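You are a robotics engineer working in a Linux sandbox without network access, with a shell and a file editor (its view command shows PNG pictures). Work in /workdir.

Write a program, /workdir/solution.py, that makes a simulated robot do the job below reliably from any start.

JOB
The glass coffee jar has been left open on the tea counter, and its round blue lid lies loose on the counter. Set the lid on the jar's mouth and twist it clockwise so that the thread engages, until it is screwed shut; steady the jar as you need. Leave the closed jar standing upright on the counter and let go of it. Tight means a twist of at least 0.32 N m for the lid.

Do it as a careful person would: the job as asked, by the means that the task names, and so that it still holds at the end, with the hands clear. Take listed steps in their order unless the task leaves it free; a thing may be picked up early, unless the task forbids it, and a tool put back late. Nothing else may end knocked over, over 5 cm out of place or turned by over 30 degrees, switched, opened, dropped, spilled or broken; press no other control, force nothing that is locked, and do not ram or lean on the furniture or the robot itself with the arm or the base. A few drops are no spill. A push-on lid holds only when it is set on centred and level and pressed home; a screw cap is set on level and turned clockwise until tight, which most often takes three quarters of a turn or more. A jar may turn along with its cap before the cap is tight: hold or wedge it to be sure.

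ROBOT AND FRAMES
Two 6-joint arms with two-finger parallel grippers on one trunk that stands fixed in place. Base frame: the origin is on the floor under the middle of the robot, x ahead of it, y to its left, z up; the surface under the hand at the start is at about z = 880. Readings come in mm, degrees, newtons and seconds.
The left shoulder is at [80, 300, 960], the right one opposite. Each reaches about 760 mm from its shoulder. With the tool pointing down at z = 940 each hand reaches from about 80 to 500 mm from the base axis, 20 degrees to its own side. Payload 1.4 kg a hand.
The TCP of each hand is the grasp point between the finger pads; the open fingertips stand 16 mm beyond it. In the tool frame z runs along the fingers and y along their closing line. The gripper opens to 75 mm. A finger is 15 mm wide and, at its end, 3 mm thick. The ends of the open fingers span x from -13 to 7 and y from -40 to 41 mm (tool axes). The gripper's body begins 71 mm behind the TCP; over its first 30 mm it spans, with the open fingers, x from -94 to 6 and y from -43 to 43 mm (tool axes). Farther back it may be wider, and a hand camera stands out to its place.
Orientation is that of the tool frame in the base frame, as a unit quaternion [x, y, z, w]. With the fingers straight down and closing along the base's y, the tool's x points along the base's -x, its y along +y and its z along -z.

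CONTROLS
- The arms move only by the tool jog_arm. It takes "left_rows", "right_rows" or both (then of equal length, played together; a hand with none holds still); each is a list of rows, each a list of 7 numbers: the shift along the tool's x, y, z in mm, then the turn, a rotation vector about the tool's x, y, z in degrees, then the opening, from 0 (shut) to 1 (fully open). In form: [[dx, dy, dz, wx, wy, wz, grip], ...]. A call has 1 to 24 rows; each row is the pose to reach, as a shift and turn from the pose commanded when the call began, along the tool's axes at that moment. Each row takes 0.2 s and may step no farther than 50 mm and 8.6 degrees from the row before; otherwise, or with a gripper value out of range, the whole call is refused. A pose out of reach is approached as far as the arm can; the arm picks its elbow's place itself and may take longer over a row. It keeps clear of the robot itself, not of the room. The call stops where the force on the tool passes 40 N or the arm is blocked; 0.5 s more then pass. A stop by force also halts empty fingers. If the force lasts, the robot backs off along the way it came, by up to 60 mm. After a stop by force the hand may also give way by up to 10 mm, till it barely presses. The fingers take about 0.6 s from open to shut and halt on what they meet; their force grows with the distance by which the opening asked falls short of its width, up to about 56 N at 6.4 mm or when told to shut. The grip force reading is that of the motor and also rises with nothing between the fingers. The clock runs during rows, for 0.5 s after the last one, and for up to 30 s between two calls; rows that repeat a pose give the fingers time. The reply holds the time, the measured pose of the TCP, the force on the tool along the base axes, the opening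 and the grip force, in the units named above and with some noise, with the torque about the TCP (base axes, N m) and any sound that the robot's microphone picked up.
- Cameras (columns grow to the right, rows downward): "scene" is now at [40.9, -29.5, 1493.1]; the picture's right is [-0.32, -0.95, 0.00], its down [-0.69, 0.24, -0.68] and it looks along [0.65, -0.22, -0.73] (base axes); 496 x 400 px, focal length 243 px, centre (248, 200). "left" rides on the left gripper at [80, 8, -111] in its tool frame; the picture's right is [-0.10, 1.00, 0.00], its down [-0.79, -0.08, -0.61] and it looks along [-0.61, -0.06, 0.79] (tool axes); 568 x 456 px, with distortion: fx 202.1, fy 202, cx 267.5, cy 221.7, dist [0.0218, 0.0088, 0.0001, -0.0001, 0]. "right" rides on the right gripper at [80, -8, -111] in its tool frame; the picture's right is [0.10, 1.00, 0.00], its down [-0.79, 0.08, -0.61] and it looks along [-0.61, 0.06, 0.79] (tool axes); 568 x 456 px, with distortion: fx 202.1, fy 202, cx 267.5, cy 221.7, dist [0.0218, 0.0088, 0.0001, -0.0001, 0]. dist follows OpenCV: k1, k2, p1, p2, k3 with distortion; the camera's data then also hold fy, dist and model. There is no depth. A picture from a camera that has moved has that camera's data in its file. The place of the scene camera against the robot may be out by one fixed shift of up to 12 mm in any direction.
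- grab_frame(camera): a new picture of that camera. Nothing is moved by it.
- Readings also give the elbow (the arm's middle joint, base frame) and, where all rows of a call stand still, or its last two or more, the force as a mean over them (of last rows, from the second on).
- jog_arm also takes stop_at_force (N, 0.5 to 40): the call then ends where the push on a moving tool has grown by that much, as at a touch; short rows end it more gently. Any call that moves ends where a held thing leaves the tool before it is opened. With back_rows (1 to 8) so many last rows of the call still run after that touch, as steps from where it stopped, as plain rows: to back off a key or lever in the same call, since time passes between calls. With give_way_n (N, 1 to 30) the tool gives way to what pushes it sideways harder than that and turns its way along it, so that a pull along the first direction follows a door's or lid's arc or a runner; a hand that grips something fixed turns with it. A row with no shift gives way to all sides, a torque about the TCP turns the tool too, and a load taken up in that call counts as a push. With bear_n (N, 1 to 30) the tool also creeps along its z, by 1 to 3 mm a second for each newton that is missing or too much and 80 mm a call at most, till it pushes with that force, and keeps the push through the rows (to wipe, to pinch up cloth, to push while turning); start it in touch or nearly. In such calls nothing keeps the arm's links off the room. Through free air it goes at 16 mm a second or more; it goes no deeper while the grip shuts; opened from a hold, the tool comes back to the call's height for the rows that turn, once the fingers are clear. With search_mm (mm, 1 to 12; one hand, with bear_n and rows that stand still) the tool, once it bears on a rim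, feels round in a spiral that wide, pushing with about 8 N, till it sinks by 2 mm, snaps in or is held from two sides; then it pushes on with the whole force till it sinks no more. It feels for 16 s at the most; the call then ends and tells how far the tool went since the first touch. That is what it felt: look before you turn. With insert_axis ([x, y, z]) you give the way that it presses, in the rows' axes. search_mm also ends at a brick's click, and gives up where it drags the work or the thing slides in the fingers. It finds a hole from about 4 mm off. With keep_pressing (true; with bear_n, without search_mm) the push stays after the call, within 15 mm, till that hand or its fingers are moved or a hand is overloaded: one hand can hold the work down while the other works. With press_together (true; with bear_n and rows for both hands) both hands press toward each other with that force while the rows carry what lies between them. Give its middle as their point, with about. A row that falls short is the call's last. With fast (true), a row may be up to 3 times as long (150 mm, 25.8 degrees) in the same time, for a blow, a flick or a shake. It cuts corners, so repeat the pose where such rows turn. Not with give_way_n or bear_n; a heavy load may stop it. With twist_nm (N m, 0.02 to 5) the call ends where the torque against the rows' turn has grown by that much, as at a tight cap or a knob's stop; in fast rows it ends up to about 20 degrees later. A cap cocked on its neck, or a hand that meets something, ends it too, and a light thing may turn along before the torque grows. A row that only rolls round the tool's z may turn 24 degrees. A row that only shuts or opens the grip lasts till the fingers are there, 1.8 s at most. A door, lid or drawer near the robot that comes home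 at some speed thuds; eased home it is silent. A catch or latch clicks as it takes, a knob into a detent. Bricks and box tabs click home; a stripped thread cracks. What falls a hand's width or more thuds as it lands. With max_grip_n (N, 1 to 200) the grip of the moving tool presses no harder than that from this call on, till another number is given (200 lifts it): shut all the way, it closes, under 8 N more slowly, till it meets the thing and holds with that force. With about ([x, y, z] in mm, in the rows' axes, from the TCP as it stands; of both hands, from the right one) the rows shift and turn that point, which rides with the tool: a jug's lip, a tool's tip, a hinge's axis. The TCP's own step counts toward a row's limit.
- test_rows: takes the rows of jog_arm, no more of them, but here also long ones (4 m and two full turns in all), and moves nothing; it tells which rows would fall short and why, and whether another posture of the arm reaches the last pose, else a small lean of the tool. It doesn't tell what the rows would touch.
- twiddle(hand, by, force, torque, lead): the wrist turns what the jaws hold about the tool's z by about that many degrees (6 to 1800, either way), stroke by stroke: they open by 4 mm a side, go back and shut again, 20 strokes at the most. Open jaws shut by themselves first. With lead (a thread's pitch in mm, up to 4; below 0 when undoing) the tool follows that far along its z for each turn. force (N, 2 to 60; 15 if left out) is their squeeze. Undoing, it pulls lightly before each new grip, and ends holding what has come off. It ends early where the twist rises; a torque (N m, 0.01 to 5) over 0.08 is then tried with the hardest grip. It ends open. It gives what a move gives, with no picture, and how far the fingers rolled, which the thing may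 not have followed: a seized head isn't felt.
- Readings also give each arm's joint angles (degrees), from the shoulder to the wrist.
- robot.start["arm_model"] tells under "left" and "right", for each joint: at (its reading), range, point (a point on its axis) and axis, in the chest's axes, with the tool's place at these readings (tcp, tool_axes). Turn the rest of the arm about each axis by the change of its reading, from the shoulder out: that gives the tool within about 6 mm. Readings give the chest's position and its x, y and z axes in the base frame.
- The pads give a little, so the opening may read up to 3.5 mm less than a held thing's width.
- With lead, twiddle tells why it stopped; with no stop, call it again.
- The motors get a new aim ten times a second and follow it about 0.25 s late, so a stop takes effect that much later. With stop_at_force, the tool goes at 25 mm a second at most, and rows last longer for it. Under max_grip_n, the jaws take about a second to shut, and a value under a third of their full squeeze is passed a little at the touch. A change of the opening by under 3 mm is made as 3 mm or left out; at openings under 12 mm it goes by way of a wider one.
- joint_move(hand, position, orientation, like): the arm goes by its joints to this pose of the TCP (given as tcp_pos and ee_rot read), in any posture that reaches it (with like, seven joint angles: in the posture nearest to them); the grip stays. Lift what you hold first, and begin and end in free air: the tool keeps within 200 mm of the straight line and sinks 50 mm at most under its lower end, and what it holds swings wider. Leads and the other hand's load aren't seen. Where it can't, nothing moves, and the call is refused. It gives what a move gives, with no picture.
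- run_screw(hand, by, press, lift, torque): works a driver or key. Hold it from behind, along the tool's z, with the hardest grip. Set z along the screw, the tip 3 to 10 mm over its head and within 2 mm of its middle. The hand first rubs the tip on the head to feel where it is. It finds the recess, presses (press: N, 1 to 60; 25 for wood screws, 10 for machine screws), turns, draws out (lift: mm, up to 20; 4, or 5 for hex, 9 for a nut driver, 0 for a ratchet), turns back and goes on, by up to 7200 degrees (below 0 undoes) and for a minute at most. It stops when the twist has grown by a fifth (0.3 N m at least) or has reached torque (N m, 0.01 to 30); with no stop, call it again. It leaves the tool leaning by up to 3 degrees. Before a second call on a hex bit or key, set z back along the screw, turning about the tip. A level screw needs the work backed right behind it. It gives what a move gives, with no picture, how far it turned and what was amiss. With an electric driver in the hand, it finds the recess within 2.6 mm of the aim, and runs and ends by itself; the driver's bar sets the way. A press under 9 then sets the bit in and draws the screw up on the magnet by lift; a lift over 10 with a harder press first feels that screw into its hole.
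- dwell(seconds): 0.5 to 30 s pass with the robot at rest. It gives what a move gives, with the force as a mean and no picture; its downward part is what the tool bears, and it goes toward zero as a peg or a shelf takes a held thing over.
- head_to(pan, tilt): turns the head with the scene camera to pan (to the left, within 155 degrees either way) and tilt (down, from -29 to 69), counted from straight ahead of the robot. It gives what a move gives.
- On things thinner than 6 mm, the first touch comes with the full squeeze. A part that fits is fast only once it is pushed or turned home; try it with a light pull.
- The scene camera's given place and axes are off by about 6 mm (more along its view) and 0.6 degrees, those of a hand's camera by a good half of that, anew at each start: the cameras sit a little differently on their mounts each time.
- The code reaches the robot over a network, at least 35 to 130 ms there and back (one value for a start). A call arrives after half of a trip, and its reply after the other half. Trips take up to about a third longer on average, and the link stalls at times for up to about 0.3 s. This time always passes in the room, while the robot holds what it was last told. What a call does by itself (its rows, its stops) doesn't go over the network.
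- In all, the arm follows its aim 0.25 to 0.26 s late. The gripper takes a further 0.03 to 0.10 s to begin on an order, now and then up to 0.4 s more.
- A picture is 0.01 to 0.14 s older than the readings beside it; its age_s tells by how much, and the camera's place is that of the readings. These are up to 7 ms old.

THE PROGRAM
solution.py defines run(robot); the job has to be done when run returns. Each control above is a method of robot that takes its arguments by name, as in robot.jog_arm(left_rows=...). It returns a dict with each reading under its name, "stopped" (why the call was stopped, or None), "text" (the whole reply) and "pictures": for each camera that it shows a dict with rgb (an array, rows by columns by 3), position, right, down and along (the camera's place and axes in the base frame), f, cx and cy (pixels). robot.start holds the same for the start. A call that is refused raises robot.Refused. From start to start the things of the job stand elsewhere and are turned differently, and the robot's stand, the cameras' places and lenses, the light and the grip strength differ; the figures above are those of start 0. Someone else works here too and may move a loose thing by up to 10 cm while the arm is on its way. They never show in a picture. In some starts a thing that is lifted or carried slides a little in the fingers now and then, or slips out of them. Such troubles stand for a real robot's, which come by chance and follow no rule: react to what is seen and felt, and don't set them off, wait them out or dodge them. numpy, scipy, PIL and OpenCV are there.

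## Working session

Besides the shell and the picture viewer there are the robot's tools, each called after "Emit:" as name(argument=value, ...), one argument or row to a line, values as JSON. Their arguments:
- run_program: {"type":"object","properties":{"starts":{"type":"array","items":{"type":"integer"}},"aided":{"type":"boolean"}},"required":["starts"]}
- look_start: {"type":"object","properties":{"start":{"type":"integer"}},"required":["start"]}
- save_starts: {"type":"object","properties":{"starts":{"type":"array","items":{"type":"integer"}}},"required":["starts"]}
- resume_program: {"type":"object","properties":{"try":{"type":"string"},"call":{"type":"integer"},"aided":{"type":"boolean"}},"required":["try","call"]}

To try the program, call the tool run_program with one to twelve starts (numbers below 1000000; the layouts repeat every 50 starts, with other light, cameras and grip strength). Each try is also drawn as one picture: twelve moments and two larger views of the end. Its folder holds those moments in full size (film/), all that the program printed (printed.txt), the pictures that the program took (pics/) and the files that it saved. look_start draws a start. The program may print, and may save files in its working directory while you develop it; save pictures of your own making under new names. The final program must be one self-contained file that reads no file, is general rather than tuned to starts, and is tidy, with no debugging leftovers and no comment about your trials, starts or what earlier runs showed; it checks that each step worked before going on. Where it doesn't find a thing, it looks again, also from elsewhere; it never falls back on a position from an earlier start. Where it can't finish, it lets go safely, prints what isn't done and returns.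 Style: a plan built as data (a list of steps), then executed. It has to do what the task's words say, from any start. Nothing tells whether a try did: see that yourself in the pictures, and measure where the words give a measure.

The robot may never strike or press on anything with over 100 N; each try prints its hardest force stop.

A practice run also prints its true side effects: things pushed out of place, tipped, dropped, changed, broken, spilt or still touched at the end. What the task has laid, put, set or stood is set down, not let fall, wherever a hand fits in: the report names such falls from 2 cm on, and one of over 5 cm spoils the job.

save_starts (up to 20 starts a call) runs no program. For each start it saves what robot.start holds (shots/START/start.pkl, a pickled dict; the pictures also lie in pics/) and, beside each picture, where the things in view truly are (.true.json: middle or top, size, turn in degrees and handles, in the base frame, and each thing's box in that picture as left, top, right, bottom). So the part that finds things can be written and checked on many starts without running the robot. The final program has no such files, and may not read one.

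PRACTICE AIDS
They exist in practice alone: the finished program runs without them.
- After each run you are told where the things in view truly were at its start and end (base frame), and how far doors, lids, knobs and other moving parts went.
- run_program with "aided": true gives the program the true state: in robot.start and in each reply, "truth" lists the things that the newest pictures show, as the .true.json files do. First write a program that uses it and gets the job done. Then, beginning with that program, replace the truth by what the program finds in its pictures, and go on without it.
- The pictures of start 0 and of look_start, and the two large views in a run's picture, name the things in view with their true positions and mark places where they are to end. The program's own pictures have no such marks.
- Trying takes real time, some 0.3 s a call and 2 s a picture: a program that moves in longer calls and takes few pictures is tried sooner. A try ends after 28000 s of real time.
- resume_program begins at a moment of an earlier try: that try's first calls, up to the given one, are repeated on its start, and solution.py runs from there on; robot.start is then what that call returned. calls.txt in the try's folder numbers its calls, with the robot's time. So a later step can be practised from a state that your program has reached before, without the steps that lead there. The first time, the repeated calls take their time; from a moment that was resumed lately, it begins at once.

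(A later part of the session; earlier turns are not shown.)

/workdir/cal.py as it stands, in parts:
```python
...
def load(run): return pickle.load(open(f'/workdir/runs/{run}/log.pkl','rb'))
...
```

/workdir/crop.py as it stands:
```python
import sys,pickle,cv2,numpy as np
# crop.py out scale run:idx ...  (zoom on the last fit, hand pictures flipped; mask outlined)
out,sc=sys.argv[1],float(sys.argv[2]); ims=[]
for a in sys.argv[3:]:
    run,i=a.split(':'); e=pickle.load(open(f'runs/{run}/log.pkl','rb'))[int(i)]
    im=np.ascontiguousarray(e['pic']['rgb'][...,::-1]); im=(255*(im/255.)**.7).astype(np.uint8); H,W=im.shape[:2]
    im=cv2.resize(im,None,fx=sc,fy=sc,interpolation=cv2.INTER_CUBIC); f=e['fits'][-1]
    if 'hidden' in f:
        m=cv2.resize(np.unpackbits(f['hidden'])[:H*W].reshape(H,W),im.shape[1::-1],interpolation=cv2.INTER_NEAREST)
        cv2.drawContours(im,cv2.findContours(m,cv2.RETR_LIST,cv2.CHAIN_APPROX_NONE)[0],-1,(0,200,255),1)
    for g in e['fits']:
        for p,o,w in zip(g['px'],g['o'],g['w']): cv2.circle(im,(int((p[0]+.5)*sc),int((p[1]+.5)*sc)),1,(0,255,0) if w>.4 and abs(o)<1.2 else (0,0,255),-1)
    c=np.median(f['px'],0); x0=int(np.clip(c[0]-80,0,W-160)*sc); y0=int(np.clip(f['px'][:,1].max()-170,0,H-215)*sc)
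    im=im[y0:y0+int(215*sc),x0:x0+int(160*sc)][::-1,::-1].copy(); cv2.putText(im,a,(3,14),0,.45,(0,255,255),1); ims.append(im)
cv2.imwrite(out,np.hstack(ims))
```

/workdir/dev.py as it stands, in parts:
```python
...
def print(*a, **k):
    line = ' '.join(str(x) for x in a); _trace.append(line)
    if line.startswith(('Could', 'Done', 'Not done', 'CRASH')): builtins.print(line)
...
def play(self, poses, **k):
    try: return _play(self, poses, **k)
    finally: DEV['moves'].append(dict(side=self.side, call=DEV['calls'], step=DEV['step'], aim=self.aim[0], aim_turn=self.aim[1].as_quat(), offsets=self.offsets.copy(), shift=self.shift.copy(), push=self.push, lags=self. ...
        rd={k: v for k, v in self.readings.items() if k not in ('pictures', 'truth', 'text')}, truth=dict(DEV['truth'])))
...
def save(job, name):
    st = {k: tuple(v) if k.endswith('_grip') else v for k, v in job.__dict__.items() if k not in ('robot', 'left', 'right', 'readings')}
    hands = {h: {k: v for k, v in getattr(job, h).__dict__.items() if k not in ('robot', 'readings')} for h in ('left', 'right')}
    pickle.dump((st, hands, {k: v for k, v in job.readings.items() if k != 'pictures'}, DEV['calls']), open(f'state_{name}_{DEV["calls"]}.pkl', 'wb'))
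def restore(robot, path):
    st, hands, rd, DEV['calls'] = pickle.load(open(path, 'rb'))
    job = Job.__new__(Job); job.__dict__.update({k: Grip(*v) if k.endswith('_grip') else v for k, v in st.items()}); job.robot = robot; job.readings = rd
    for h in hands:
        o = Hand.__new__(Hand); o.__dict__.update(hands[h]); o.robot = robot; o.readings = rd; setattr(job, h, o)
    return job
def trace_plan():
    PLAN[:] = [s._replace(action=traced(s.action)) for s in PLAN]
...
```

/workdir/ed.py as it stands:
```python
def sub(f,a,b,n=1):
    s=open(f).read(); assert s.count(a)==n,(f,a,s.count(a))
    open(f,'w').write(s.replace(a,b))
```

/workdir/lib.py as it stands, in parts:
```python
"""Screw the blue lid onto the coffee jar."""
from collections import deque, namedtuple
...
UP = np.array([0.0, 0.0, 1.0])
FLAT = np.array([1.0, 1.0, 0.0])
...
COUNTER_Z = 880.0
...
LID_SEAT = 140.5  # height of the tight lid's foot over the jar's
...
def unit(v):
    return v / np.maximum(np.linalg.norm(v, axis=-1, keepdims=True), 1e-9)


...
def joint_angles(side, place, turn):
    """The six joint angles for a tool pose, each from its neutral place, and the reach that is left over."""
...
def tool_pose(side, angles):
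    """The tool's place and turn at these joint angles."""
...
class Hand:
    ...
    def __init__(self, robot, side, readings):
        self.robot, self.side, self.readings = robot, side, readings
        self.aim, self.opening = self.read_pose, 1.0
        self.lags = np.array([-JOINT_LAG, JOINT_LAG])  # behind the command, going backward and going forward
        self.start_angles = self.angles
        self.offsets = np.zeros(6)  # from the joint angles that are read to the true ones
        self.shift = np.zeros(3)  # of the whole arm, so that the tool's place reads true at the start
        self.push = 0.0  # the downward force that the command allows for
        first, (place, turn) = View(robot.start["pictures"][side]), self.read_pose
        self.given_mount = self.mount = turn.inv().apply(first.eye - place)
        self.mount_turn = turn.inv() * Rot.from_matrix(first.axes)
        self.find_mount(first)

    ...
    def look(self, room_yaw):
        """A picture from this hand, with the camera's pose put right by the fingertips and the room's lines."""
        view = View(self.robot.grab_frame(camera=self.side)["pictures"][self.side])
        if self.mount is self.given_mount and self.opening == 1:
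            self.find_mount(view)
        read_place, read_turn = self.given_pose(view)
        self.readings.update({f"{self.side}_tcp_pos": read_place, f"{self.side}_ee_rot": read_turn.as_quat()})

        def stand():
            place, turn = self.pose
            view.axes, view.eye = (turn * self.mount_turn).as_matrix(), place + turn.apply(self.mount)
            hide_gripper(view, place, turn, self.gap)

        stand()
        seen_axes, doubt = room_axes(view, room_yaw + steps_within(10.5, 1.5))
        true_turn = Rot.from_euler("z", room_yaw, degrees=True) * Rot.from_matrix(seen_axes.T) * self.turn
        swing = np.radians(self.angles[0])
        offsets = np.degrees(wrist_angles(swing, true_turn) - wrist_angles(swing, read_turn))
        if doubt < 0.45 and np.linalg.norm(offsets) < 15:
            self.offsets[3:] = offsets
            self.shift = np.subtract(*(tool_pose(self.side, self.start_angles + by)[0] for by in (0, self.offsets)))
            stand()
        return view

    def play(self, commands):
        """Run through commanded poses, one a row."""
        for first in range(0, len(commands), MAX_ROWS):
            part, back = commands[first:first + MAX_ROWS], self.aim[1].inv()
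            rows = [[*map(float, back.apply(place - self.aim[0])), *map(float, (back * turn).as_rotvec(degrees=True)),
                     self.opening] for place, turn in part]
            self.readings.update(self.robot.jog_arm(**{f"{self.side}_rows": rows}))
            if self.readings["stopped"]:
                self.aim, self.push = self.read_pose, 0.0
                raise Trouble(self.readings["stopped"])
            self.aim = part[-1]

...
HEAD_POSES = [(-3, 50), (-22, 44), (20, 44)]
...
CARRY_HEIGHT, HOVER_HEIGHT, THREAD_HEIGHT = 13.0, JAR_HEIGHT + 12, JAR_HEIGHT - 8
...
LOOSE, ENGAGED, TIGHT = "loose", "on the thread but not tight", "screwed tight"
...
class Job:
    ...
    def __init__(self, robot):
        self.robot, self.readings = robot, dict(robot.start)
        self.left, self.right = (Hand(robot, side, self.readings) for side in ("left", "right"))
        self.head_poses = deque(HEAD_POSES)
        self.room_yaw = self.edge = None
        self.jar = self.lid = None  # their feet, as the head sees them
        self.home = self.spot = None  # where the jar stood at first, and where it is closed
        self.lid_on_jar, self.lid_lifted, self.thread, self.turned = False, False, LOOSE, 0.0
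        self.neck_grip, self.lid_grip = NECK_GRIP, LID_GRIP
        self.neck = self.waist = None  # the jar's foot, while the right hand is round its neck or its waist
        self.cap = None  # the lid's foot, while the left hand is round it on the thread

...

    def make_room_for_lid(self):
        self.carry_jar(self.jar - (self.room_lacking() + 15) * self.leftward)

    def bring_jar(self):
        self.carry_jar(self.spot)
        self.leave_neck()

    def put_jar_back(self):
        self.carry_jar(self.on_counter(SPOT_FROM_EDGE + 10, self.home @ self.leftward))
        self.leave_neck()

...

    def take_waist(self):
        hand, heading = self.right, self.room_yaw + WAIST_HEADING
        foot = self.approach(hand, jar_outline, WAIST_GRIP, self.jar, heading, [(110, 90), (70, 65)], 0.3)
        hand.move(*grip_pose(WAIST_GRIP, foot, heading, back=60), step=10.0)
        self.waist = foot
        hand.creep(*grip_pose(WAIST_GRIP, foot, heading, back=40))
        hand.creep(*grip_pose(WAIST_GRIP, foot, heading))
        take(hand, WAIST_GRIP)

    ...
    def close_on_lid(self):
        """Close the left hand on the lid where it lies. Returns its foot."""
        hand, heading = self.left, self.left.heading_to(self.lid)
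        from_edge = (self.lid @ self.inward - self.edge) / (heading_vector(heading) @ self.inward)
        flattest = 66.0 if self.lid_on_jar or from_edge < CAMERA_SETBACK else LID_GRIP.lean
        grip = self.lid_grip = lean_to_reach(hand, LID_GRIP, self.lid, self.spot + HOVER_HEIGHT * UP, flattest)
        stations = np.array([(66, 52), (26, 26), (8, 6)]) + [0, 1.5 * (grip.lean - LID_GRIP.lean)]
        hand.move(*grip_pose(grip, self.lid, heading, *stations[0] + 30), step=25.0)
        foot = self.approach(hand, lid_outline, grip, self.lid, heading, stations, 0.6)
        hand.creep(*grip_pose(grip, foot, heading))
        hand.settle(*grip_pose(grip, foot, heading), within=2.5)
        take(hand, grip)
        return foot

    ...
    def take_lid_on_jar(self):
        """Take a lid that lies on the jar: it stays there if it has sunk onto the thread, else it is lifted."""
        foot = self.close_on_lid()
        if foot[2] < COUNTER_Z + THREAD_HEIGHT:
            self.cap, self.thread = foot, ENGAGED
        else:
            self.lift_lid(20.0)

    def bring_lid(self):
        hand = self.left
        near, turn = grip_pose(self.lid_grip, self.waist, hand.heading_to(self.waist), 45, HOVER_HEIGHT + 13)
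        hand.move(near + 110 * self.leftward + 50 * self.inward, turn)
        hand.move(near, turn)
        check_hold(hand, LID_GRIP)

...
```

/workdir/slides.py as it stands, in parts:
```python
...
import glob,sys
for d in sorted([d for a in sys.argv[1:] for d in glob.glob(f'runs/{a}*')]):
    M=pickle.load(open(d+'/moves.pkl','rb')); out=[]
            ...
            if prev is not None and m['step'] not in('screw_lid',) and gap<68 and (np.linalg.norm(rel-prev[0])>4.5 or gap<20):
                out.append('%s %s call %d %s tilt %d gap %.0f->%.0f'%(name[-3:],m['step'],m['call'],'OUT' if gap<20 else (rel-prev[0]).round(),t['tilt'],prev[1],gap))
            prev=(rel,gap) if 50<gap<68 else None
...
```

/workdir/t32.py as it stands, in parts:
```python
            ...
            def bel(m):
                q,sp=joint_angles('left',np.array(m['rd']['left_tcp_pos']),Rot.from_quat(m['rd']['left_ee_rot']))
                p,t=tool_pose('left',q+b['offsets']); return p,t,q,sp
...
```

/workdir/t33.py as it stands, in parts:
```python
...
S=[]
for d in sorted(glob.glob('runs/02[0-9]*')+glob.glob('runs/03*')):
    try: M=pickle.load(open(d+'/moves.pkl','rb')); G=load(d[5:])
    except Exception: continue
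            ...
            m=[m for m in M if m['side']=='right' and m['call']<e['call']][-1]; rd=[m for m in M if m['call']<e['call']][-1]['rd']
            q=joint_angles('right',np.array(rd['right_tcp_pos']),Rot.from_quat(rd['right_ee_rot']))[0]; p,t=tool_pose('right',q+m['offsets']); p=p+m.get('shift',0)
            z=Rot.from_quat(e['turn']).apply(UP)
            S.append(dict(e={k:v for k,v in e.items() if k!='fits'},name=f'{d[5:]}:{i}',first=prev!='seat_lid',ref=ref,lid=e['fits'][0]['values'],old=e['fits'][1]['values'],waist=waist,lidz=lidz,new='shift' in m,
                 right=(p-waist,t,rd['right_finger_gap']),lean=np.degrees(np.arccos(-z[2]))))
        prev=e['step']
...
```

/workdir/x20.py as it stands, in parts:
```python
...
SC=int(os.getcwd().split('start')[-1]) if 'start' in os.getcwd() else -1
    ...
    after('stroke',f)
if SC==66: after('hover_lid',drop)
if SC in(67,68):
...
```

```bash
cd /workdir && python3 summ.py 029 | grep -v "Could"
```

```text
029_start66 FAIL t461 waist 73.8 pushed 1 looks 3 hooks 0 q tnJ 0.61 tlL 1.00 twJ 0.48 slL 0.94 slJ 0.39 tjL 0.46
       Not done: could not take hold of the lid on the jar; the lid is loose.
029_start71 OK t258 waist 74.2 pushed 5 looks 2 hooks 1 gapend 74.2 Tmax 0.47 seatz 1037 turned 265 (max 265) tilt 0 q tnJ 0.53 tlL 0.96 twJ 0.56 slL 0.98 slJ 0.39
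029_start73 FAIL t1565 waist 72.8 pushed 1 looks 161 hooks 55 q tnJ 0.46 tlL 0.77 twJ 0.42 slL 0.72 slJ 0.29
          TEXT ['heard: thud']
       Not done: could not set the lid on the jar's mouth; the lid is loose.
```

```bash
cd /workdir && grep -B3 -A12 "test rest" runs/029_start73/trace.txt | sed 's/Mz.* g / g /' | cut -c1-170; grep -A5 "STEP take_lid_on_jar" runs/029_start66/trace.txt | head -6| sed 's/Mz.* g / g /' | cut -c1-170; python3 - <<'E'
import pickle,os
a=[i for i,e in enumerate(pickle.load(open('runs/029_start66/log.pkl','rb'))) if e['step']=='take_lid_on_jar'][0]
G=pickle.load(open('runs/029_start73/log.pkl','rb'))
b=[i for i,e in enumerate(G) if e['step']=='take_lid']; c=[i for i,e in enumerate(G) if e['step']=='seat_lid'][-1]
os.system(f'python3 crop.py my/b.png 2.4 029_start66:{a} 029_start73:{b[0]} 029_start73:{b[3]} 029_start73:{b[4]}')
E
```

```text
   fit 13 left 141 [572.4 113.2 880.8] q 0.41 off [0.5 0.4 1.2] jar [569, 113, 961] y-46 t0 lid [569, 112, 1064] y-1 t1
   mv 57 l 1 F p0.0 [ 573.9  118.2 1070.2] h-19 err [ 0.5 -0.5 -1.2] 0.3  g 64.2 72.8 jar [569, 113, 961] y-46 t0 lid [571, 117, 1064] y-1 t1
   mv 58 l 5 c p0.0 [ 574.7  119.1 1063.5] h-19 err [0.5 1.1 5.3] 0.4  g 64.2 72.8 jar [569, 113, 962] y-46 t0 lid [572, 118, 1056] y-1 t0
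Could not set the lid on the jar's mouth: test rest.
STEP let_go
   mv 61 r 12 F p0.0 [501.3  75.9 938.8] h28 err [ 0.5  1.3 -0.9] 0.3  g 74.9 74.9 jar [568, 110, 961] y-44 t0 lid [590, 147, 1023] y-21 t73
   mv 62 r 7 F p0.0 [448.5  46.2 980.6] h28 err [-0.5 -1.5  1.8] 0.4  g 74.9 74.9 jar [568, 110, 961] y-44 t0 lid [589, 147, 1022] y-20 t74
   mv 63 r 17 F p0.0 [ 332.7 -330.5 1058.4] h0 err [ 2.7 -0.5 -1.6] 0.7  g 74.9 74.9 jar [568, 110, 961] y-44 t0 lid [589, 148, 1020] y-19 t75
   TEXT ['heard: thud']
   mv 64 l 7 F p0.0 [ 519.6  140.6 1109.9] h-19 err [0.4 1.1 6.1] 0.7  g 74.9 74.9 jar [568, 110, 961] y-44 t0 lid [628, 206, 893] y-76 t180
   mv 65 l 11 F p0.0 [ 329.2  331.4 1061.2] h0 err [-0.8  1.4  1.2] 0.7  g 74.9 74.9 jar [568, 110, 961] y-44 t0 lid [628, 206, 893] y-76 t180
  done call 65 t 91.5 gaps 74.9 74.9 jar [568, 110, 961] y-44 t0 lid [628, 206, 893] y-76 t180
STEP survey
   search [563.1 108.9 880. ] 0.76
   search [630.6 211.6 880. ] 0.74
  done call 67 t 92.5 gaps 74.9 74.9 jar [568, 110, 961] y-44 t0 lid [628, 206, 893] y-76 t180
STEP take_lid_on_jar
   mv 82 l 11 F p0.0 [ 472.9  132.8 1125.7] h-22 err [-1.3 -0.5  0.2] 0.8  g 74.6 73.4 jar [541, 99, 962] y-145 t0 lid [544, 97, 1048] y9 t15
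   mv 83 l 3 F p0.0 [ 501.   122.  1095.8] h-21 err [-1.2 -0.3  0.3] 0.4  g 74.6 73.4 jar [541, 99, 962] y-145 t0 lid [544, 97, 1048] y9 t15
   fit 14 left 50 [ 546.8   93.8 1032. ] q 0.62 off [-3.5 -0.8  1.1] jar [541, 99, 962] y-145 t0 lid [544, 97, 1048] y9 t15
   mv 85 l 3 F p0.0 [ 519.5  105.  1075.2] h-22 err [ 0.4  0.4 -1.2] 0.6  g 74.6 73.4 jar [541, 99, 962] y-145 t0 lid [544, 97, 1048] y9 t15
   fit 15 left 50 [ 554.2   88.7 1037.9] q 0.46 off [-3.4 -0.5  0.9] jar [541, 99, 962] y-145 t0 lid [544, 97, 1048] y9 t15
```

View /workdir/my/b.png

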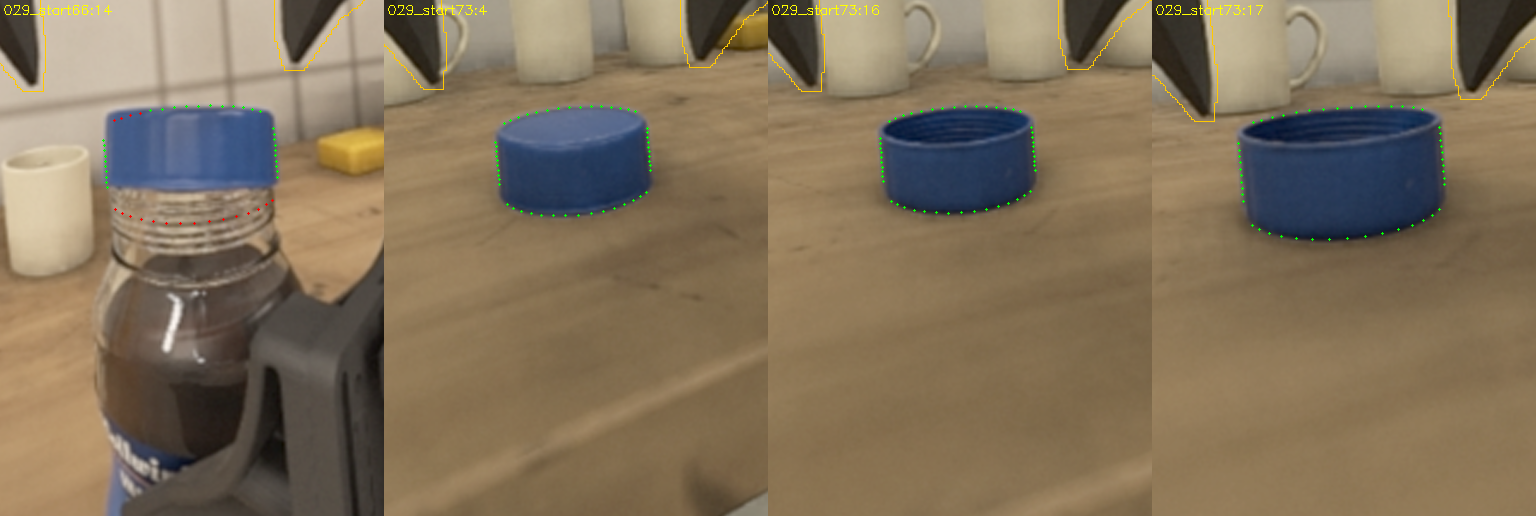

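```bash
cd /workdir && python3 - <<'E'
from cal import *
import glob
n=0;nj=0;out=[];jout=[]
for d in sorted(glob.glob('runs/02[0-9]*')):
    try: M=pickle.load(open(d+'/moves.pkl','rb'))
    except Exception: continue
    n+=1
    for side,thing,steps,o in(('left','lid',('take_lid','bring_jar','take_waist','bring_lid','seat_lid','let_go'),out),('right','coffee jar',('bring_jar','make_room_for_lid','put_jar_back'),jout)):
        prev=None
        for m in M:
            rd=m['rd']
            if not m['truth'] or m['step'] not in steps or not 50<rd[side+'_finger_gap']<68 or m['side']!=side or m['push']>0: 
                if m['side']==side: prev=None
                continue
            t=Rot.from_quat(rd[side+'_ee_rot']); rel=t.inv().apply(np.array(m['truth'][thing]['centre'])-rd[side+'_tcp_pos'])
            if prev is not None and np.linalg.norm(rel-prev)>4.5 and t.apply(rel-prev)[2]<-3: o.append('%s %s %.0f z%d'%(d[5:].replace('_start',':'),m['step'][:7],t.apply(rel-prev)[2],m['truth'][thing]['centre'][2]))
            prev=rel
print(n,'runs; lid',out); print('jar',len(jout),jout[:25])
E
```

```text
84 runs; lid ['025:31 seat_li -7 z1065', '025:31 seat_li -3 z1062', '025:31 seat_li -6 z1068', '026:31 seat_li -7 z1066', '026:31 seat_li -6 z1063', '026:31 seat_li -7 z1065', '026:31 seat_li -6 z1067', '026:31 seat_li -5 z1068', '026:31 seat_li -6 z1062', '026:31 seat_li -4 z1064', '026:31 seat_li -5 z1069', '026:31 seat_li -6 z1063', '026:31 seat_li -5 z1062', '026:31 seat_li -6 z1067', '026:31 seat_li -7 z1066', '027:31 seat_li -7 z1068', '029:71 bring_l -5 z1080']
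jar 15 ['020:0 bring_j -4 z971', '020:2 bring_j -4 z966', '021:11 bring_j -4 z962', '021:13 bring_j -9 z969', '021:4 bring_j -3 z969', '021:5 bring_j -4 z965', '022:17 bring_j -5 z966', '025:17 bring_j -6 z966', '026:31 bring_j -4 z969', '027:51 bring_j -7 z965', '027:53 bring_j -4 z970', '027:54 bring_j -4 z968', '028:66 bring_j -4 z969', '028:67 bring_j -4 z970', '029:73 bring_j -5 z971']
```

```bash
cd /workdir && cat > slips.py <<'E'
from cal import *
import glob,sys
for d in sorted(d for a in sys.argv[1:] for d in glob.glob(f'runs/{a}*')):
    try: M=pickle.load(open(d+'/moves.pkl','rb'))
    except Exception: continue
    for i,m in enumerate(M):
        if m['rd']['stopped'] and m['truth']:
            J=m['truth']['coffee jar']; c=np.array(J['centre']); rd=m['rd']
            q=joint_angles('right',np.array(rd['right_tcp_pos']),Rot.from_quat(rd['right_ee_rot']))[0]; p,t=tool_pose('right',q+m['offsets']); p=p+m.get('shift',0)
            a=unit(t.apply(UP)*FLAT); B=np.array([a,np.cross(UP,a),UP]); L=[x for x in M[i+1:i+12] if x['step']=='let_go']
            print(d[5:].replace('_start',':'),m['step'][:5],rd['stopped'][11:18],'gap %.0f'%rd['right_finger_gap'],'tcp-rim',(B@(p-c*FLAT-1043*UP)).round(),'tilt',J['tilt'],max(x['truth']['coffee jar']['tilt'] for x in L),'moved',(B@(np.array(L[-1]['truth']['coffee jar']['centre'])-c)).round())
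E
python3 slips.py 024 025 026 027 028 029
```

```text
025:17 bring row 14  gap 0 tcp-rim [34. 18. 52.] tilt 0 0 moved [0. 0. 0.]
025:17 bring row 6 ( gap 0 tcp-rim [36. 16. 54.] tilt 0 0 moved [0. 0. 0.]
025:17 bring row 6 ( gap 0 tcp-rim [28. 16. 54.] tilt 0 0 moved [0. 0. 0.]
025:19 put_j row 11  gap 0 tcp-rim [-19. -14.  57.] tilt 0 0 moved [0. 0. 0.]
025:19 put_j row 2 ( gap 0 tcp-rim [-7.  6. 65.] tilt 0 0 moved [0. 0. 0.]
025:28 bring row 6 ( gap 0 tcp-rim [47. 19. 46.] tilt 0 0 moved [0. 0. 0.]
025:29 put_j row 7 ( gap 0 tcp-rim [  4. -21.  52.] tilt 0 0 moved [0. 0. 0.]
025:29 put_j row 2 ( gap 0 tcp-rim [20.  3. 57.] tilt 0 0 moved [0. 0. 0.]
025:29 put_j row 17  gap 0 tcp-rim [ 15. -28.  45.] tilt 0 0 moved [0. 0. 0.]
025:30 bring row 1 ( gap 0 tcp-rim [24. -3. 38.] tilt 0 0 moved [0. 0. 0.]
025:31 put_j row 14  gap 0 tcp-rim [  8. -22.  50.] tilt 0 0 moved [0. 0. 0.]
026:39 make_ row 2 ( gap 0 tcp-rim [20. -4. 54.] tilt 0 0 moved [0. 0. 0.]
026:39 make_ row 6 ( gap 0 tcp-rim [  3. -26.  47.] tilt 0 0 moved [0. 0. 0.]
027:31 bring row 12  gap 0 tcp-rim [27. 24. 55.] tilt 0 0 moved [0. 0. 0.]
027:51 bring row 17  gap 0 tcp-rim [28. 18. 70.] tilt 0 0 moved [0. 0. 0.]
027:52 put_j row 15  gap 0 tcp-rim [  7. -31.  65.] tilt 0 0 moved [0. 0. 0.]
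027:54 bring row 2 ( gap 0 tcp-rim [18. -5. 61.] tilt 0 0 moved [0. 0. 0.]
027:54 put_j row 16  gap 0 tcp-rim [  9. -29.  57.] tilt 0 0 moved [0. 0. 0.]
028:68 put_j row 20  gap 0 tcp-rim [ 11. -27.  42.] tilt 0 0 moved [0. 0. 0.]
028:70 make_ row 2 ( gap 0 tcp-rim [16. -3. 56.] tilt 0 0 moved [0. 0. 0.]
028:70 make_ row 7 ( gap 0 tcp-rim [  2. -19.  68.] tilt 0 0 moved [0. 0. 0.]
028:71 make_ row 5 ( gap 0 tcp-rim [ 12. -20.  55.] tilt 0 0 moved [0. 0. 0.]
028:71 bring row 14  gap 0 tcp-rim [34. 21. 65.] tilt 0 0 moved [0. 0. 0.]
029:71 bring row 20  gap 0 tcp-rim [33. 21. 67.] tilt 0 0 moved [0. 0. 0.]
```

```bash
cd /workdir && python3 - <<'E'
from cal import *
np.set_printoptions(precision=2)
for r in('025_start17','025_start29','028_start71','026_start39','027_start54'):
    M=pickle.load(open(f'runs/{r}/moves.pkl','rb')); print(r)
    for i,m in enumerate(M):
        if m['rd']['stopped']:
            b=[x for x in M[:i] if x['side']=='left'][-6:]; a=[x for x in M[i:] if x['side']=='left'][:6]
            def lag(x): return joint_angles('left',x['aim'],Rot.from_quat(x['aim_turn']))[0]-joint_angles('left',np.array(x['rd']['left_tcp_pos']),Rot.from_quat(x['rd']['left_ee_rot']))[0]
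            print('  ',m['step'][:5],'lag at stop',lag(b[-1]),'mean lag after-before',np.mean([lag(x) for x in a if not x['push']],0)-np.mean([lag(x) for x in b if not x['push']],0),'left moved',np.subtract(m['rd']['left_tcp_pos'],M[i-1]['rd']['left_tcp_pos']))
    print('   final lag centre',[x for x in M if x['side']=='left'][-1]['lags'].mean(0))
E
```

```text
025_start17
   bring lag at stop [ 0.07 -0.64  0.11 -0.26  0.07  0.17] mean lag after-before [ 0.19 -0.42  0.48 -0.03  0.05  0.04] left moved [-0.2 -0.8 -0.8]
   bring lag at stop [ 0.34 -1.23  0.2   0.05 -0.    0.34] mean lag after-before [ 0.39 -0.56  0.43  0.68 -0.09  0.16] left moved [ 0.  -0.6 -0.4]
   bring lag at stop [ 0.62 -2.    0.46 -0.12 -0.4   0.41] mean lag after-before [ 0.59 -0.61  0.5  -0.14 -0.51  0.02] left moved [-0.1 -0.5 -0.7]
   final lag centre [ 0.72 -1.85  0.28  0.15 -0.3   1.  ]
025_start29
   put_j lag at stop [ 0.09 -0.33  0.35  0.39 -0.22 -0.08] mean lag after-before [ 0.37 -0.52  0.6   0.27 -0.71 -0.22] left moved [ 0.2 -0.3 -0.1]
   put_j lag at stop [ 0.5  -0.83  0.75  0.47 -0.8   0.09] mean lag after-before [ 0.38 -0.6   0.89  0.12 -0.75 -0.05] left moved [ 0.2  0.  -0.1]
   put_j lag at stop [ 0.76 -0.95  0.97  0.57 -1.36  0.17] mean lag after-before [ 0.24 -0.45  0.59 -0.   -0.42 -0.07] left moved [ 0.2 -0.2 -0.1]
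   final lag centre [ 0.44 -0.82  0.26  0.12 -0.78 -0.11]
028_start71
   make_ lag at stop [-0.1  -0.13  0.32 -0.52 -0.04  0.18] mean lag after-before [-0.1   1.17 -1.05 -0.41 -0.21  0.05] left moved [-0.1 -0.1  0. ]
   bring lag at stop [-0.05  0.82 -0.87  0.24 -0.28  0.34] mean lag after-before [ 0.24  0.08  0.1   0.37 -0.32  0.24] left moved [-0.1 -0.1  0.3]
   final lag centre [ 0.26  0.85 -0.2  -0.5  -0.66  0.46]
026_start39
   make_ lag at stop [ 0.05  0.02  0.14 -0.58 -0.37  0.31] mean lag after-before [-0.43  0.33 -0.43 -0.8   0.19  0.39] left moved [ 0.1 -0.2  0. ]
   make_ lag at stop [-0.08 -0.47  0.7  -1.15 -0.36  0.36] mean lag after-before [-0.4   0.58 -0.83 -0.39  0.38  0.4 ] left moved [0. 0. 0.]
   final lag centre [-0.22 -0.19  0.58 -0.85  0.02  0.49]
027_start54
   bring lag at stop [ 0.16 -0.85  0.33 -0.4  -0.06  0.06] mean lag after-before [ 0.38 -0.57  0.56  0.24 -0.08  0.26] left moved [-0.2 -0.2 -0.6]
   put_j lag at stop [ 0.53 -1.37  0.91  0.13 -0.32  0.16] mean lag after-before [ 0.5  -0.37  0.76  0.41 -0.52 -0.18] left moved [ 0.2 -0.3  0.1]
   final lag centre [ 0.37 -1.24  0.62  0.22 -0.16  0.04]
```

```bash
cd /workdir && python3 - <<'E'
from ed import sub
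sub('p3.py','''                self.aim, self.push = self.read_pose, 0.0
''','''                for hand in (self, self.partner):
                    hand.aim, hand.push = hand.read_pose, 0.0
''')
sub('p3.py','''        self.aim, self.opening = self.read_pose, 1.0
''','''        self.partner = None  # the other hand, which is halted along with this one
        self.aim, self.opening = self.read_pose, 1.0
''')
sub('p4.py','''        self.head_poses = deque(HEAD_POSES)
''','''        self.left.partner, self.right.partner = self.right, self.left
        self.head_poses = deque(HEAD_POSES)
''')
sub('dev.py',"if k not in ('robot', 'readings')} for h","if k not in ('robot', 'readings', 'partner')} for h")
sub('dev.py',"    return job\n","    job.left.partner, job.right.partner = job.right, job.left\n    return job\n")
sub('p4.py','self.lid, heading, stations, 0.6)','self.lid, heading, stations, 0.3 if self.lid_on_jar else 0.6)')
sub('p4.py','        if foot[2] < COUNTER_Z + THREAD_HEIGHT:\n','        if self.thread == ENGAGED or foot[2] < COUNTER_Z + LID_SEAT + 7:\n')
sub('x20.py',"if SC==66: after","if SC in(66,74,75,76): after")
E
./mk.sh x20.py; awk 'length>120{print FILENAME": "FNR": "length}' p1.py p2.py p3.py p4.py; python3 - <<'E'
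import ast,re,collections
s=open('/workdir/lib.py').read(); t=ast.parse(s); names=set()
for n in ast.walk(t):
    if isinstance(n,(ast.FunctionDef,ast.ClassDef)): names.add(n.name)
    if isinstance(n,ast.Name) and isinstance(n.ctx,ast.Store): names.add(n.id)
    if isinstance(n,ast.Attribute) and isinstance(n.ctx,ast.Store): names.add(n.attr)
print([n for n in names if len(re.findall(r'\b'+n+r'\b',s))<2])
E
```

```text
p2.py: 82: 121
p3.py: 37: 122
p3.py: 162: 122
[]
```

Emit:
run_program(
  starts=[66,74,75,76,83,87],
  aided=true,
)

```text
start 66: the program ran to its end; ended at 277 s after 198 calls; force stops 0; side effects: coffee jar/cap on the floor; coffee jar/cap was dropped, not set down; picture: runs/030_start66/film.png
truly, at the start (base frame, mm): coffee jar middle [504.0, -66.0, 961.0], turned -161.0 degrees; lid middle [576.0, 55.0, 893.0], turned 0.0 degrees; tea counter drawer 1 middle [673.0, -125.0, 710.0], slid to 0.0 (shut 0.0, open 391.0); kettle switch middle [706.0, 538.0, 918.0], turned to 0.0 degrees (shut 0.0, open 14.0); microwave door middle [449.0, -690.0, 1021.0], turned to 0.0 degrees (shut 0.0, open 100.0)
truly, at the end (base frame, mm): coffee jar middle [530.0, 101.0, 961.0], turned -151.0 degrees; microwave door middle [449.0, -690.0, 1021.0], turned to 0.0 degrees (shut 0.0, open 100.0)
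truly, parts that move: tea counter drawer 1 slides from 0 (shut) to 391 (open) mm: 0 at the start, 0 to 0 on the way, 0 at the end; kettle switch turns from 0 (shut) to 14 (open) degrees: 0 at the start, 0 to 0 on the way, 0 at the end; microwave door turns from 0 (shut) to 100 (open) degrees: 0 at the start, 0 to 0 on the way, 0 at the end; tea counter drawer 2 slides from 0 (shut) to 391 (open) mm: -0 at the start, -0 to -0 on the way, -0 at the end; kettle lid turns from 0 (shut) to 82 (open) degrees: -0 at the start, -0 to -0 on the way, -0 at the end
Could not set the lid on the jar's mouth: test drop.
Could not move the jar away from the lid: the right hand does not get to where it was sent.
Could not find the jar and the lid: the lid is not seen.
Could not find the jar and the lid: the lid is not seen.
Could not find the jar and the lid: the lid is not seen.
Could not find the jar and the lid: the lid is not seen.
Could not find the jar and the lid: the lid is not seen.
Could not find the jar and the lid: the lid is not seen.
Could not find the jar and the lid: the lid is not seen.
Could not find the jar and the lid: the lid is not seen.
Not done: could not find the jar and the lid; the lid is loose.

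start 74: the program ran to its end; ended at 246 s after 164 calls; force stops 0; side effects: none; picture: runs/030_start74/film.png
truly, at the start (base frame, mm): coffee jar middle [568.0, 31.0, 961.0], turned -130.0 degrees; lid middle [588.0, 149.0, 893.0], turned 6.0 degrees; microwave door middle [539.0, -604.0, 1021.0], turned to 0.0 degrees (shut 0.0, open 100.0); kettle switch middle [668.0, 644.0, 918.0], turned to 0.0 degrees (shut 0.0, open 14.0); tea counter drawer 1 middle [703.0, -19.0, 710.0], slid to 0.0 (shut 0.0, open 391.0)
truly, at the end (base frame, mm): coffee jar middle [559.0, 88.0, 961.0], turned -127.0 degrees; lid middle [559.0, 88.0, 1034.0], turned 100.0 degrees; microwave door middle [539.0, -604.0, 1021.0], turned to 0.0 degrees (shut 0.0, open 100.0)
truly, parts that move: microwave door turns from 0 (shut) to 100 (open) degrees: 0 at the start, 0 to 0 on the way, 0 at the end; kettle switch turns from 0 (shut) to 14 (open) degrees: 0 at the start, 0 to 0 on the way, 0 at the end; tea counter drawer 1 slides from 0 (shut) to 391 (open) mm: 0 at the start, 0 to 0 on the way, 0 at the end; tea counter drawer 2 slides from 0 (shut) to 391 (open) mm: -0 at the start, -0 to -0 on the way, -0 at the end
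Could not set the lid on the jar's mouth: test drop.
Done: the lid is screwed tight and the jar stands on the counter.

start 75: the program ran to its end; ended at 304 s after 209 calls; force stops 0; side effects: none; picture: runs/030_start75/film.png
truly, at the start (base frame, mm): coffee jar middle [534.0, -153.0, 961.0], turned -38.0 degrees; lid middle [592.0, 67.0, 893.0], turned 2.0 degrees; tea counter drawer 1 middle [693.0, -110.0, 710.0], slid to 0.0 (shut 0.0, open 391.0); kettle switch middle [711.0, 554.0, 918.0], turned to 0.0 degrees (shut 0.0, open 14.0); microwave door middle [483.0, -680.0, 1021.0], turned to 0.0 degrees (shut 0.0, open 100.0)
truly, at the end (base frame, mm): coffee jar middle [563.0, -153.0, 961.0], turned -33.0 degrees; lid middle [563.0, -153.0, 1034.0], turned 81.0 degrees; microwave door middle [483.0, -680.0, 1021.0], turned to 0.0 degrees (shut 0.0, open 100.0)
truly, parts that move: tea counter drawer 1 slides from 0 (shut) to 391 (open) mm: 0 at the start, 0 to 0 on the way, 0 at the end; kettle switch turns from 0 (shut) to 14 (open) degrees: 0 at the start, 0 to 0 on the way, 0 at the end; microwave door turns from 0 (shut) to 100 (open) degrees: 0 at the start, 0 to 0 on the way, 0 at the end; tea counter drawer 2 slides from 0 (shut) to 391 (open) mm: -0 at the start, -0 to -0 on the way, -0 at the end; kettle lid turns from 0 (shut) to 82 (open) degrees: -0 at the start, -0 to -0 on the way, -0 at the end
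Could not stand the jar between the hands: stopped in row 11 (right hand): the held thing left the tool; the commanded pose is now the measured one.
Could not set the lid on the jar's mouth: test drop.
Done: the lid is screwed tight and the jar stands on the counter.

start 76: the program ran to its end; ended at 275 s after 179 calls; force stops 0; side effects: none; picture: runs/030_start76/film.png
truly, at the start (base frame, mm): coffee jar middle [578.0, -157.0, 961.0], turned 65.0 degrees; lid middle [615.0, 36.0, 893.0], turned 0.0 degrees; tea counter drawer 1 middle [711.0, -143.0, 710.0], slid to 0.0 (shut 0.0, open 391.0); kettle switch middle [745.0, 520.0, 918.0], turned to 0.0 degrees (shut 0.0, open 14.0); microwave door middle [487.0, -708.0, 1021.0], turned to 0.0 degrees (shut 0.0, open 100.0)
truly, at the end (base frame, mm): coffee jar middle [576.0, -155.0, 961.0], turned 69.0 degrees; lid middle [576.0, -155.0, 1034.0], turned 83.0 degrees; microwave door middle [487.0, -708.0, 1021.0], turned to 0.0 degrees (shut 0.0, open 100.0)
truly, parts that move: tea counter drawer 1 slides from 0 (shut) to 391 (open) mm: 0 at the start, 0 to 0 on the way, 0 at the end; kettle switch turns from 0 (shut) to 14 (open) degrees: 0 at the start, 0 to 0 on the way, 0 at the end; microwave door turns from 0 (shut) to 100 (open) degrees: 0 at the start, 0 to 0 on the way, 0 at the end; tea counter drawer 2 slides from 0 (shut) to 391 (open) mm: -0 at the start, -0 to -0 on the way, -0 at the end; kettle lid turns from 0 (shut) to 82 (open) degrees: -0 at the start, -0 to -0 on the way, -0 at the end
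Could not set the lid on the jar's mouth: test drop.
Done: the lid is screwed tight and the jar stands on the counter.

start 83: the program ran to its end; ended at 227 s after 148 calls; force stops 0; side effects: none; picture: runs/030_start83/film.png
truly, at the start (base frame, mm): coffee jar middle [585.0, -254.0, 961.0], turned -124.0 degrees; lid middle [639.0, 25.0, 893.0], turned -7.0 degrees; tea counter drawer 1 middle [712.0, -165.0, 710.0], slid to 0.0 (shut 0.0, open 391.0); microwave door middle [420.0, -699.0, 1021.0], turned to 0.0 degrees (shut 0.0, open 100.0)
truly, at the end (base frame, mm): coffee jar middle [569.0, -251.0, 961.0], turned -124.0 degrees; lid middle [569.0, -251.0, 1034.0], turned 62.0 degrees; microwave door middle [420.0, -699.0, 1021.0], turned to 0.0 degrees (shut 0.0, open 100.0)
truly, parts that move: tea counter drawer 1 slides from 0 (shut) to 391 (open) mm: 0 at the start, 0 to 0 on the way, 0 at the end; microwave door turns from 0 (shut) to 100 (open) degrees: 0 at the start, 0 to 0 on the way, 0 at the end; tea counter drawer 2 slides from 0 (shut) to 391 (open) mm: -0 at the start, -0 to -0 on the way, -0 at the end; kettle switch turns from 0 (shut) to 14 (open) degrees: 0 at the start, 0 to 0 on the way, 0 at the end
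Done: the lid is screwed tight and the jar stands on the counter.

start 87: the program ran to its end; ended at 227 s after 145 calls; force stops 0; side effects: none; picture: runs/030_start87/film.png
truly, at the start (base frame, mm): coffee jar middle [548.0, -157.0, 961.0], turned 162.0 degrees; lid middle [645.0, 60.0, 893.0], turned -6.0 degrees; microwave door middle [433.0, -666.0, 1021.0], turned to 0.0 degrees (shut 0.0, open 100.0); tea counter drawer 1 middle [720.0, -130.0, 710.0], slid to 0.0 (shut 0.0, open 391.0)
truly, at the end (base frame, mm): coffee jar middle [583.0, -160.0, 961.0], turned 158.0 degrees; lid middle [583.0, -160.0, 1034.0], turned 60.0 degrees; microwave door middle [433.0, -666.0, 1021.0], turned to 0.0 degrees (shut 0.0, open 100.0)
truly, parts that move: microwave door turns from 0 (shut) to 100 (open) degrees: 0 at the start, 0 to 0 on the way, 0 at the end; tea counter drawer 1 slides from 0 (shut) to 391 (open) mm: 0 at the start, 0 to 0 on the way, 0 at the end; tea counter drawer 2 slides from 0 (shut) to 391 (open) mm: -0 at the start, -0 to -0 on the way, -0 at the end; kettle switch turns from 0 (shut) to 14 (open) degrees: 0 at the start, 0 to 0 on the way, 0 at the end
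Done: the lid is screwed tight and the jar stands on the counter.
```

```bash
cd /workdir && python3 summ.py 030 | grep -v "Could"; for s in 66 74 75 76; do grep -A1 "STEP take_lid_on_jar" runs/030_start$s/trace.txt | grep mv | sed 's/.* jar/jar/'; done
```

```text
030_start66 FAIL t277 waist 73.9 pushed 2 looks 3 hooks 0 q tnJ 0.33 tlL 1.00 twJ 0.53 slL 0.90 slJ 0.38
          TEXT ['heard: thud, thud, thud']
       Not done: could not find the jar and the lid; the lid is loose.
030_start74 OK t244 waist 73.6 pushed 0 looks 3 hooks 1 gapend 73.3 Tmax 0.49 seatz 1037 turned 263 (max 263) tilt 1 q tnJ 0.68 tlL 1.00 twJ 0.54 slL 0.72 slJ 0.30 tjL 0.51
030_start75 OK t303 waist 74.2 pushed 1 looks 3 hooks 0 gapend 74.0 Tmax 0.53 seatz 1036 turned 264 (max 264) tilt 1 q tnJ 0.54 tlL 1.00 twJ 0.36 slL 0.96 slJ 0.52 tjL 0.98 tnJ 0.44
030_start76 OK t273 waist 74.2 pushed 2 looks 3 hooks 0 gapend 74.2 Tmax 0.48 seatz 1036 turned 261 (max 261) tilt 0 q tnJ 0.57 tlL 1.00 twJ 0.39 slL 0.96 slJ 0.40 tjL 0.91 tnJ 0.53
030_start83 OK t225 waist 74.0 pushed 0 looks 2 hooks 1 gapend 73.6 Tmax 0.48 seatz 1037 turned 263 (max 264) tilt 0 q tnJ 0.58 tlL 0.96 twJ 0.57 slL 0.68 slJ 0.30 tnJ 0.61
030_start87 OK t225 waist 73.0 pushed 1 looks 2 hooks 1 gapend 72.8 Tmax 0.56 seatz 1041 turned 272 (max 272) tilt 1 q tnJ 0.51 tlL 0.96 twJ 0.55 slL 0.62 slJ 0.37 tnJ 0.56
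jar [559, 88, 962] y-126 t0 lid [562, 87, 1048] y6 t15
jar [549, 101, 962] y-10 t0 lid [549, 101, 1037] y9 t0
jar [572, 113, 962] y93 t0 lid [572, 113, 1037] y8 t0
```

```bash
cd /workdir && grep -A32 "test drop" runs/030_start66/trace.txt | sed 's/Mz.* g / g /' | grep -v "^STEP let\|done call" | cut -c1-165; python3 - <<'E'
import pickle,os
G=pickle.load(open('runs/030_start66/log.pkl','rb')); a=[i for i,e in enumerate(G) if e['step']=='take_neck']
def low(r,st):
    G=pickle.load(open(f'runs/{r}/log.pkl','rb')); return r+':%d'%min([i for i,e in enumerate(G) if e['step']==st],key=lambda i:G[i]['fits'][-1]['share'])
os.system(f'python3 crop.py my/b.png 2.2 {low("030_start66","take_neck")} {low("030_start75","take_waist")} {low("030_start76","take_waist")} {low("028_start67","take_neck")}')
E
```

```text
Could not set the lid on the jar's mouth: test drop.
   mv 62 r 12 F p0.0 [471.2  65.6 940.6] h25 err [ 0.1 -0.8 -3.3] 0.5  g 74.6 75.0 jar [541, 94, 961] y-146 t0 lid [547, 93, 1047] y10 t21
   mv 63 r 7 F p0.0 [415.5  41.8 982.7] h25 err [-0.5 -0.   2.1] 0.8  g 74.6 75.0 jar [541, 94, 961] y-146 t0 lid [547, 93, 1047] y10 t21
   mv 64 r 16 F p0.0 [ 329.6 -332.3 1059. ] h-0 err [-0.4 -2.3 -1. ] 0.7  g 74.6 75.0 jar [541, 94, 961] y-146 t0 lid [547, 93, 1047] y10 t21
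   mv 65 l 7 F p0.0 [ 495.1  116.8 1115.4] h-22 err [ 6.4  0.2 -0. ] 0.4  g 74.6 75.0 jar [541, 94, 961] y-146 t0 lid [547, 93, 1047] y10 t21
   mv 66 l 12 F p0.0 [ 326.8  330.2 1062.8] h0 err [-3.2  0.3  2.8] 0.5  g 74.6 75.0 jar [541, 94, 961] y-146 t0 lid [547, 93, 1047] y10 t21
STEP survey
   search [552.4  89.2 880. ] 0.76
   search [738.6 114.3 880. ] 0.78
STEP take_neck
   mv 69 r 19 F p0.0 [ 450.2    5.7 1030.5] h39 err [-2.1  0.4 -1.5] 0.7  g 74.6 75.0 jar [541, 94, 961] y-146 t0 lid [547, 93, 1047] y10 t21
   fit 12 right 141 [563.1 110.  868.4] q 0.33 off [ 4.1  1.2 -1.2] jar [541, 94, 961] y-146 t0 lid [547, 93, 1047] y10 t21
   mv 71 r 8 F p0.0 [ 517.6   72.  1022.3] h40 err [ 0.8 -0.4  1.9] 0.6  g 74.6 75.0 jar [541, 94, 961] y-146 t0 lid [547, 93, 1047] y10 t21
   fit 13 right 141 [550.5 102.9 882.6] q 0.33 off [ 4.2  1.1 -1.4] jar [541, 94, 961] y-146 t0 lid [547, 93, 1047] y10 t21
   mv 73 r 4 F p0.0 [ 529.7   81.9 1027.5] h39 err [ 0.2 -0.2  1.1] 0.3  g 74.6 75.0 jar [541, 94, 961] y-146 t0 lid [547, 93, 1047] y10 t21
   mv 74 r 4 F p0.0 [ 539.2   92.1 1030.7] h40 err [-0.8  0.3  0.2] 0.3  g 74.6 75.0 jar [541, 94, 961] y-146 t0 lid [547, 93, 1047] y10 t21
   mv 75 r 4 F p0.0 [ 551.2  102.3 1035.3] h39 err [ 0.1 -0.9  0.7] 0.1  g 74.6 75.0 jar [541, 94, 961] y-146 t0 lid [547, 93, 1047] y10 t21
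STEP make_room_for_lid
   mv 77 r 5 F p-4.5 [ 551.1  101.3 1047.9] h40 err [-0.7 -1.6  0.3] 0.4  g 74.6 66.6 jar [536, 97, 970] y-144 t1 lid [543, 96, 1056] y12 t21
   mv 79 r 3 c p0.0 [ 558.5  -16.2 1094.6] h31 err [-0.1  0.6 -0.6] 0.1  g 74.6 66.6 jar [530, 101, 961] y-151 t0 lid [548, -22, 1108] y3 t17
Could not move the jar away from the lid: the right hand does not get to where it was sent.
   mv 80 r 24 c p0.0 [ 557.7  -15.  1033.1] h31 err [-0.1  1.5 -1.5] 0.3  g 74.6 66.6 jar [530, 101, 961] y-151 t0 lid [547, -22, 1046] y3 t17
   mv 81 r 3 c p0.0 [ 557.3  -14.5 1033. ] h31 err [-0.   0.6 -0.1] 0.3  g 74.6 66.6 jar [530, 101, 961] y-151 t0 lid [547, -22, 1046] y3 t17
   TEXT ['heard: thud, thud, thud']
   mv 83 r 9 F p0.0 [ 470.4  -63.8 1036. ] h32 err [0.  2.1 3. ] 0.6  g 74.6 75.0 jar [530, 101, 961] y-151 t0 lid [547, -22, 1046] y3 t17
   mv 84 r 7 F p0.0 [ 419.   -95.  1077.8] h32 err [-0.2 -0.4  1.8] 0.6  g 74.6 75.0 jar [530, 101, 961] y-151 t0 lid [547, -22, 1046] y3 t17
   mv 85 r 11 F p0.0 [ 330.3 -329.4 1057.6] h1 err [ 0.3  0.6 -2.4] 0.6  g 74.6 75.0 jar [530, 101, 961] y-151 t0 lid [547, -22, 1046] y3 t17
   mv 86 l 1 F p0.0 [ 329.4  330.  1057.3] h-0 err [-0.6  0.  -2.7] 0.8  g 74.6 75.0 jar [530, 101, 961] y-151 t0 lid [547, -22, 1046] y3 t17
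```

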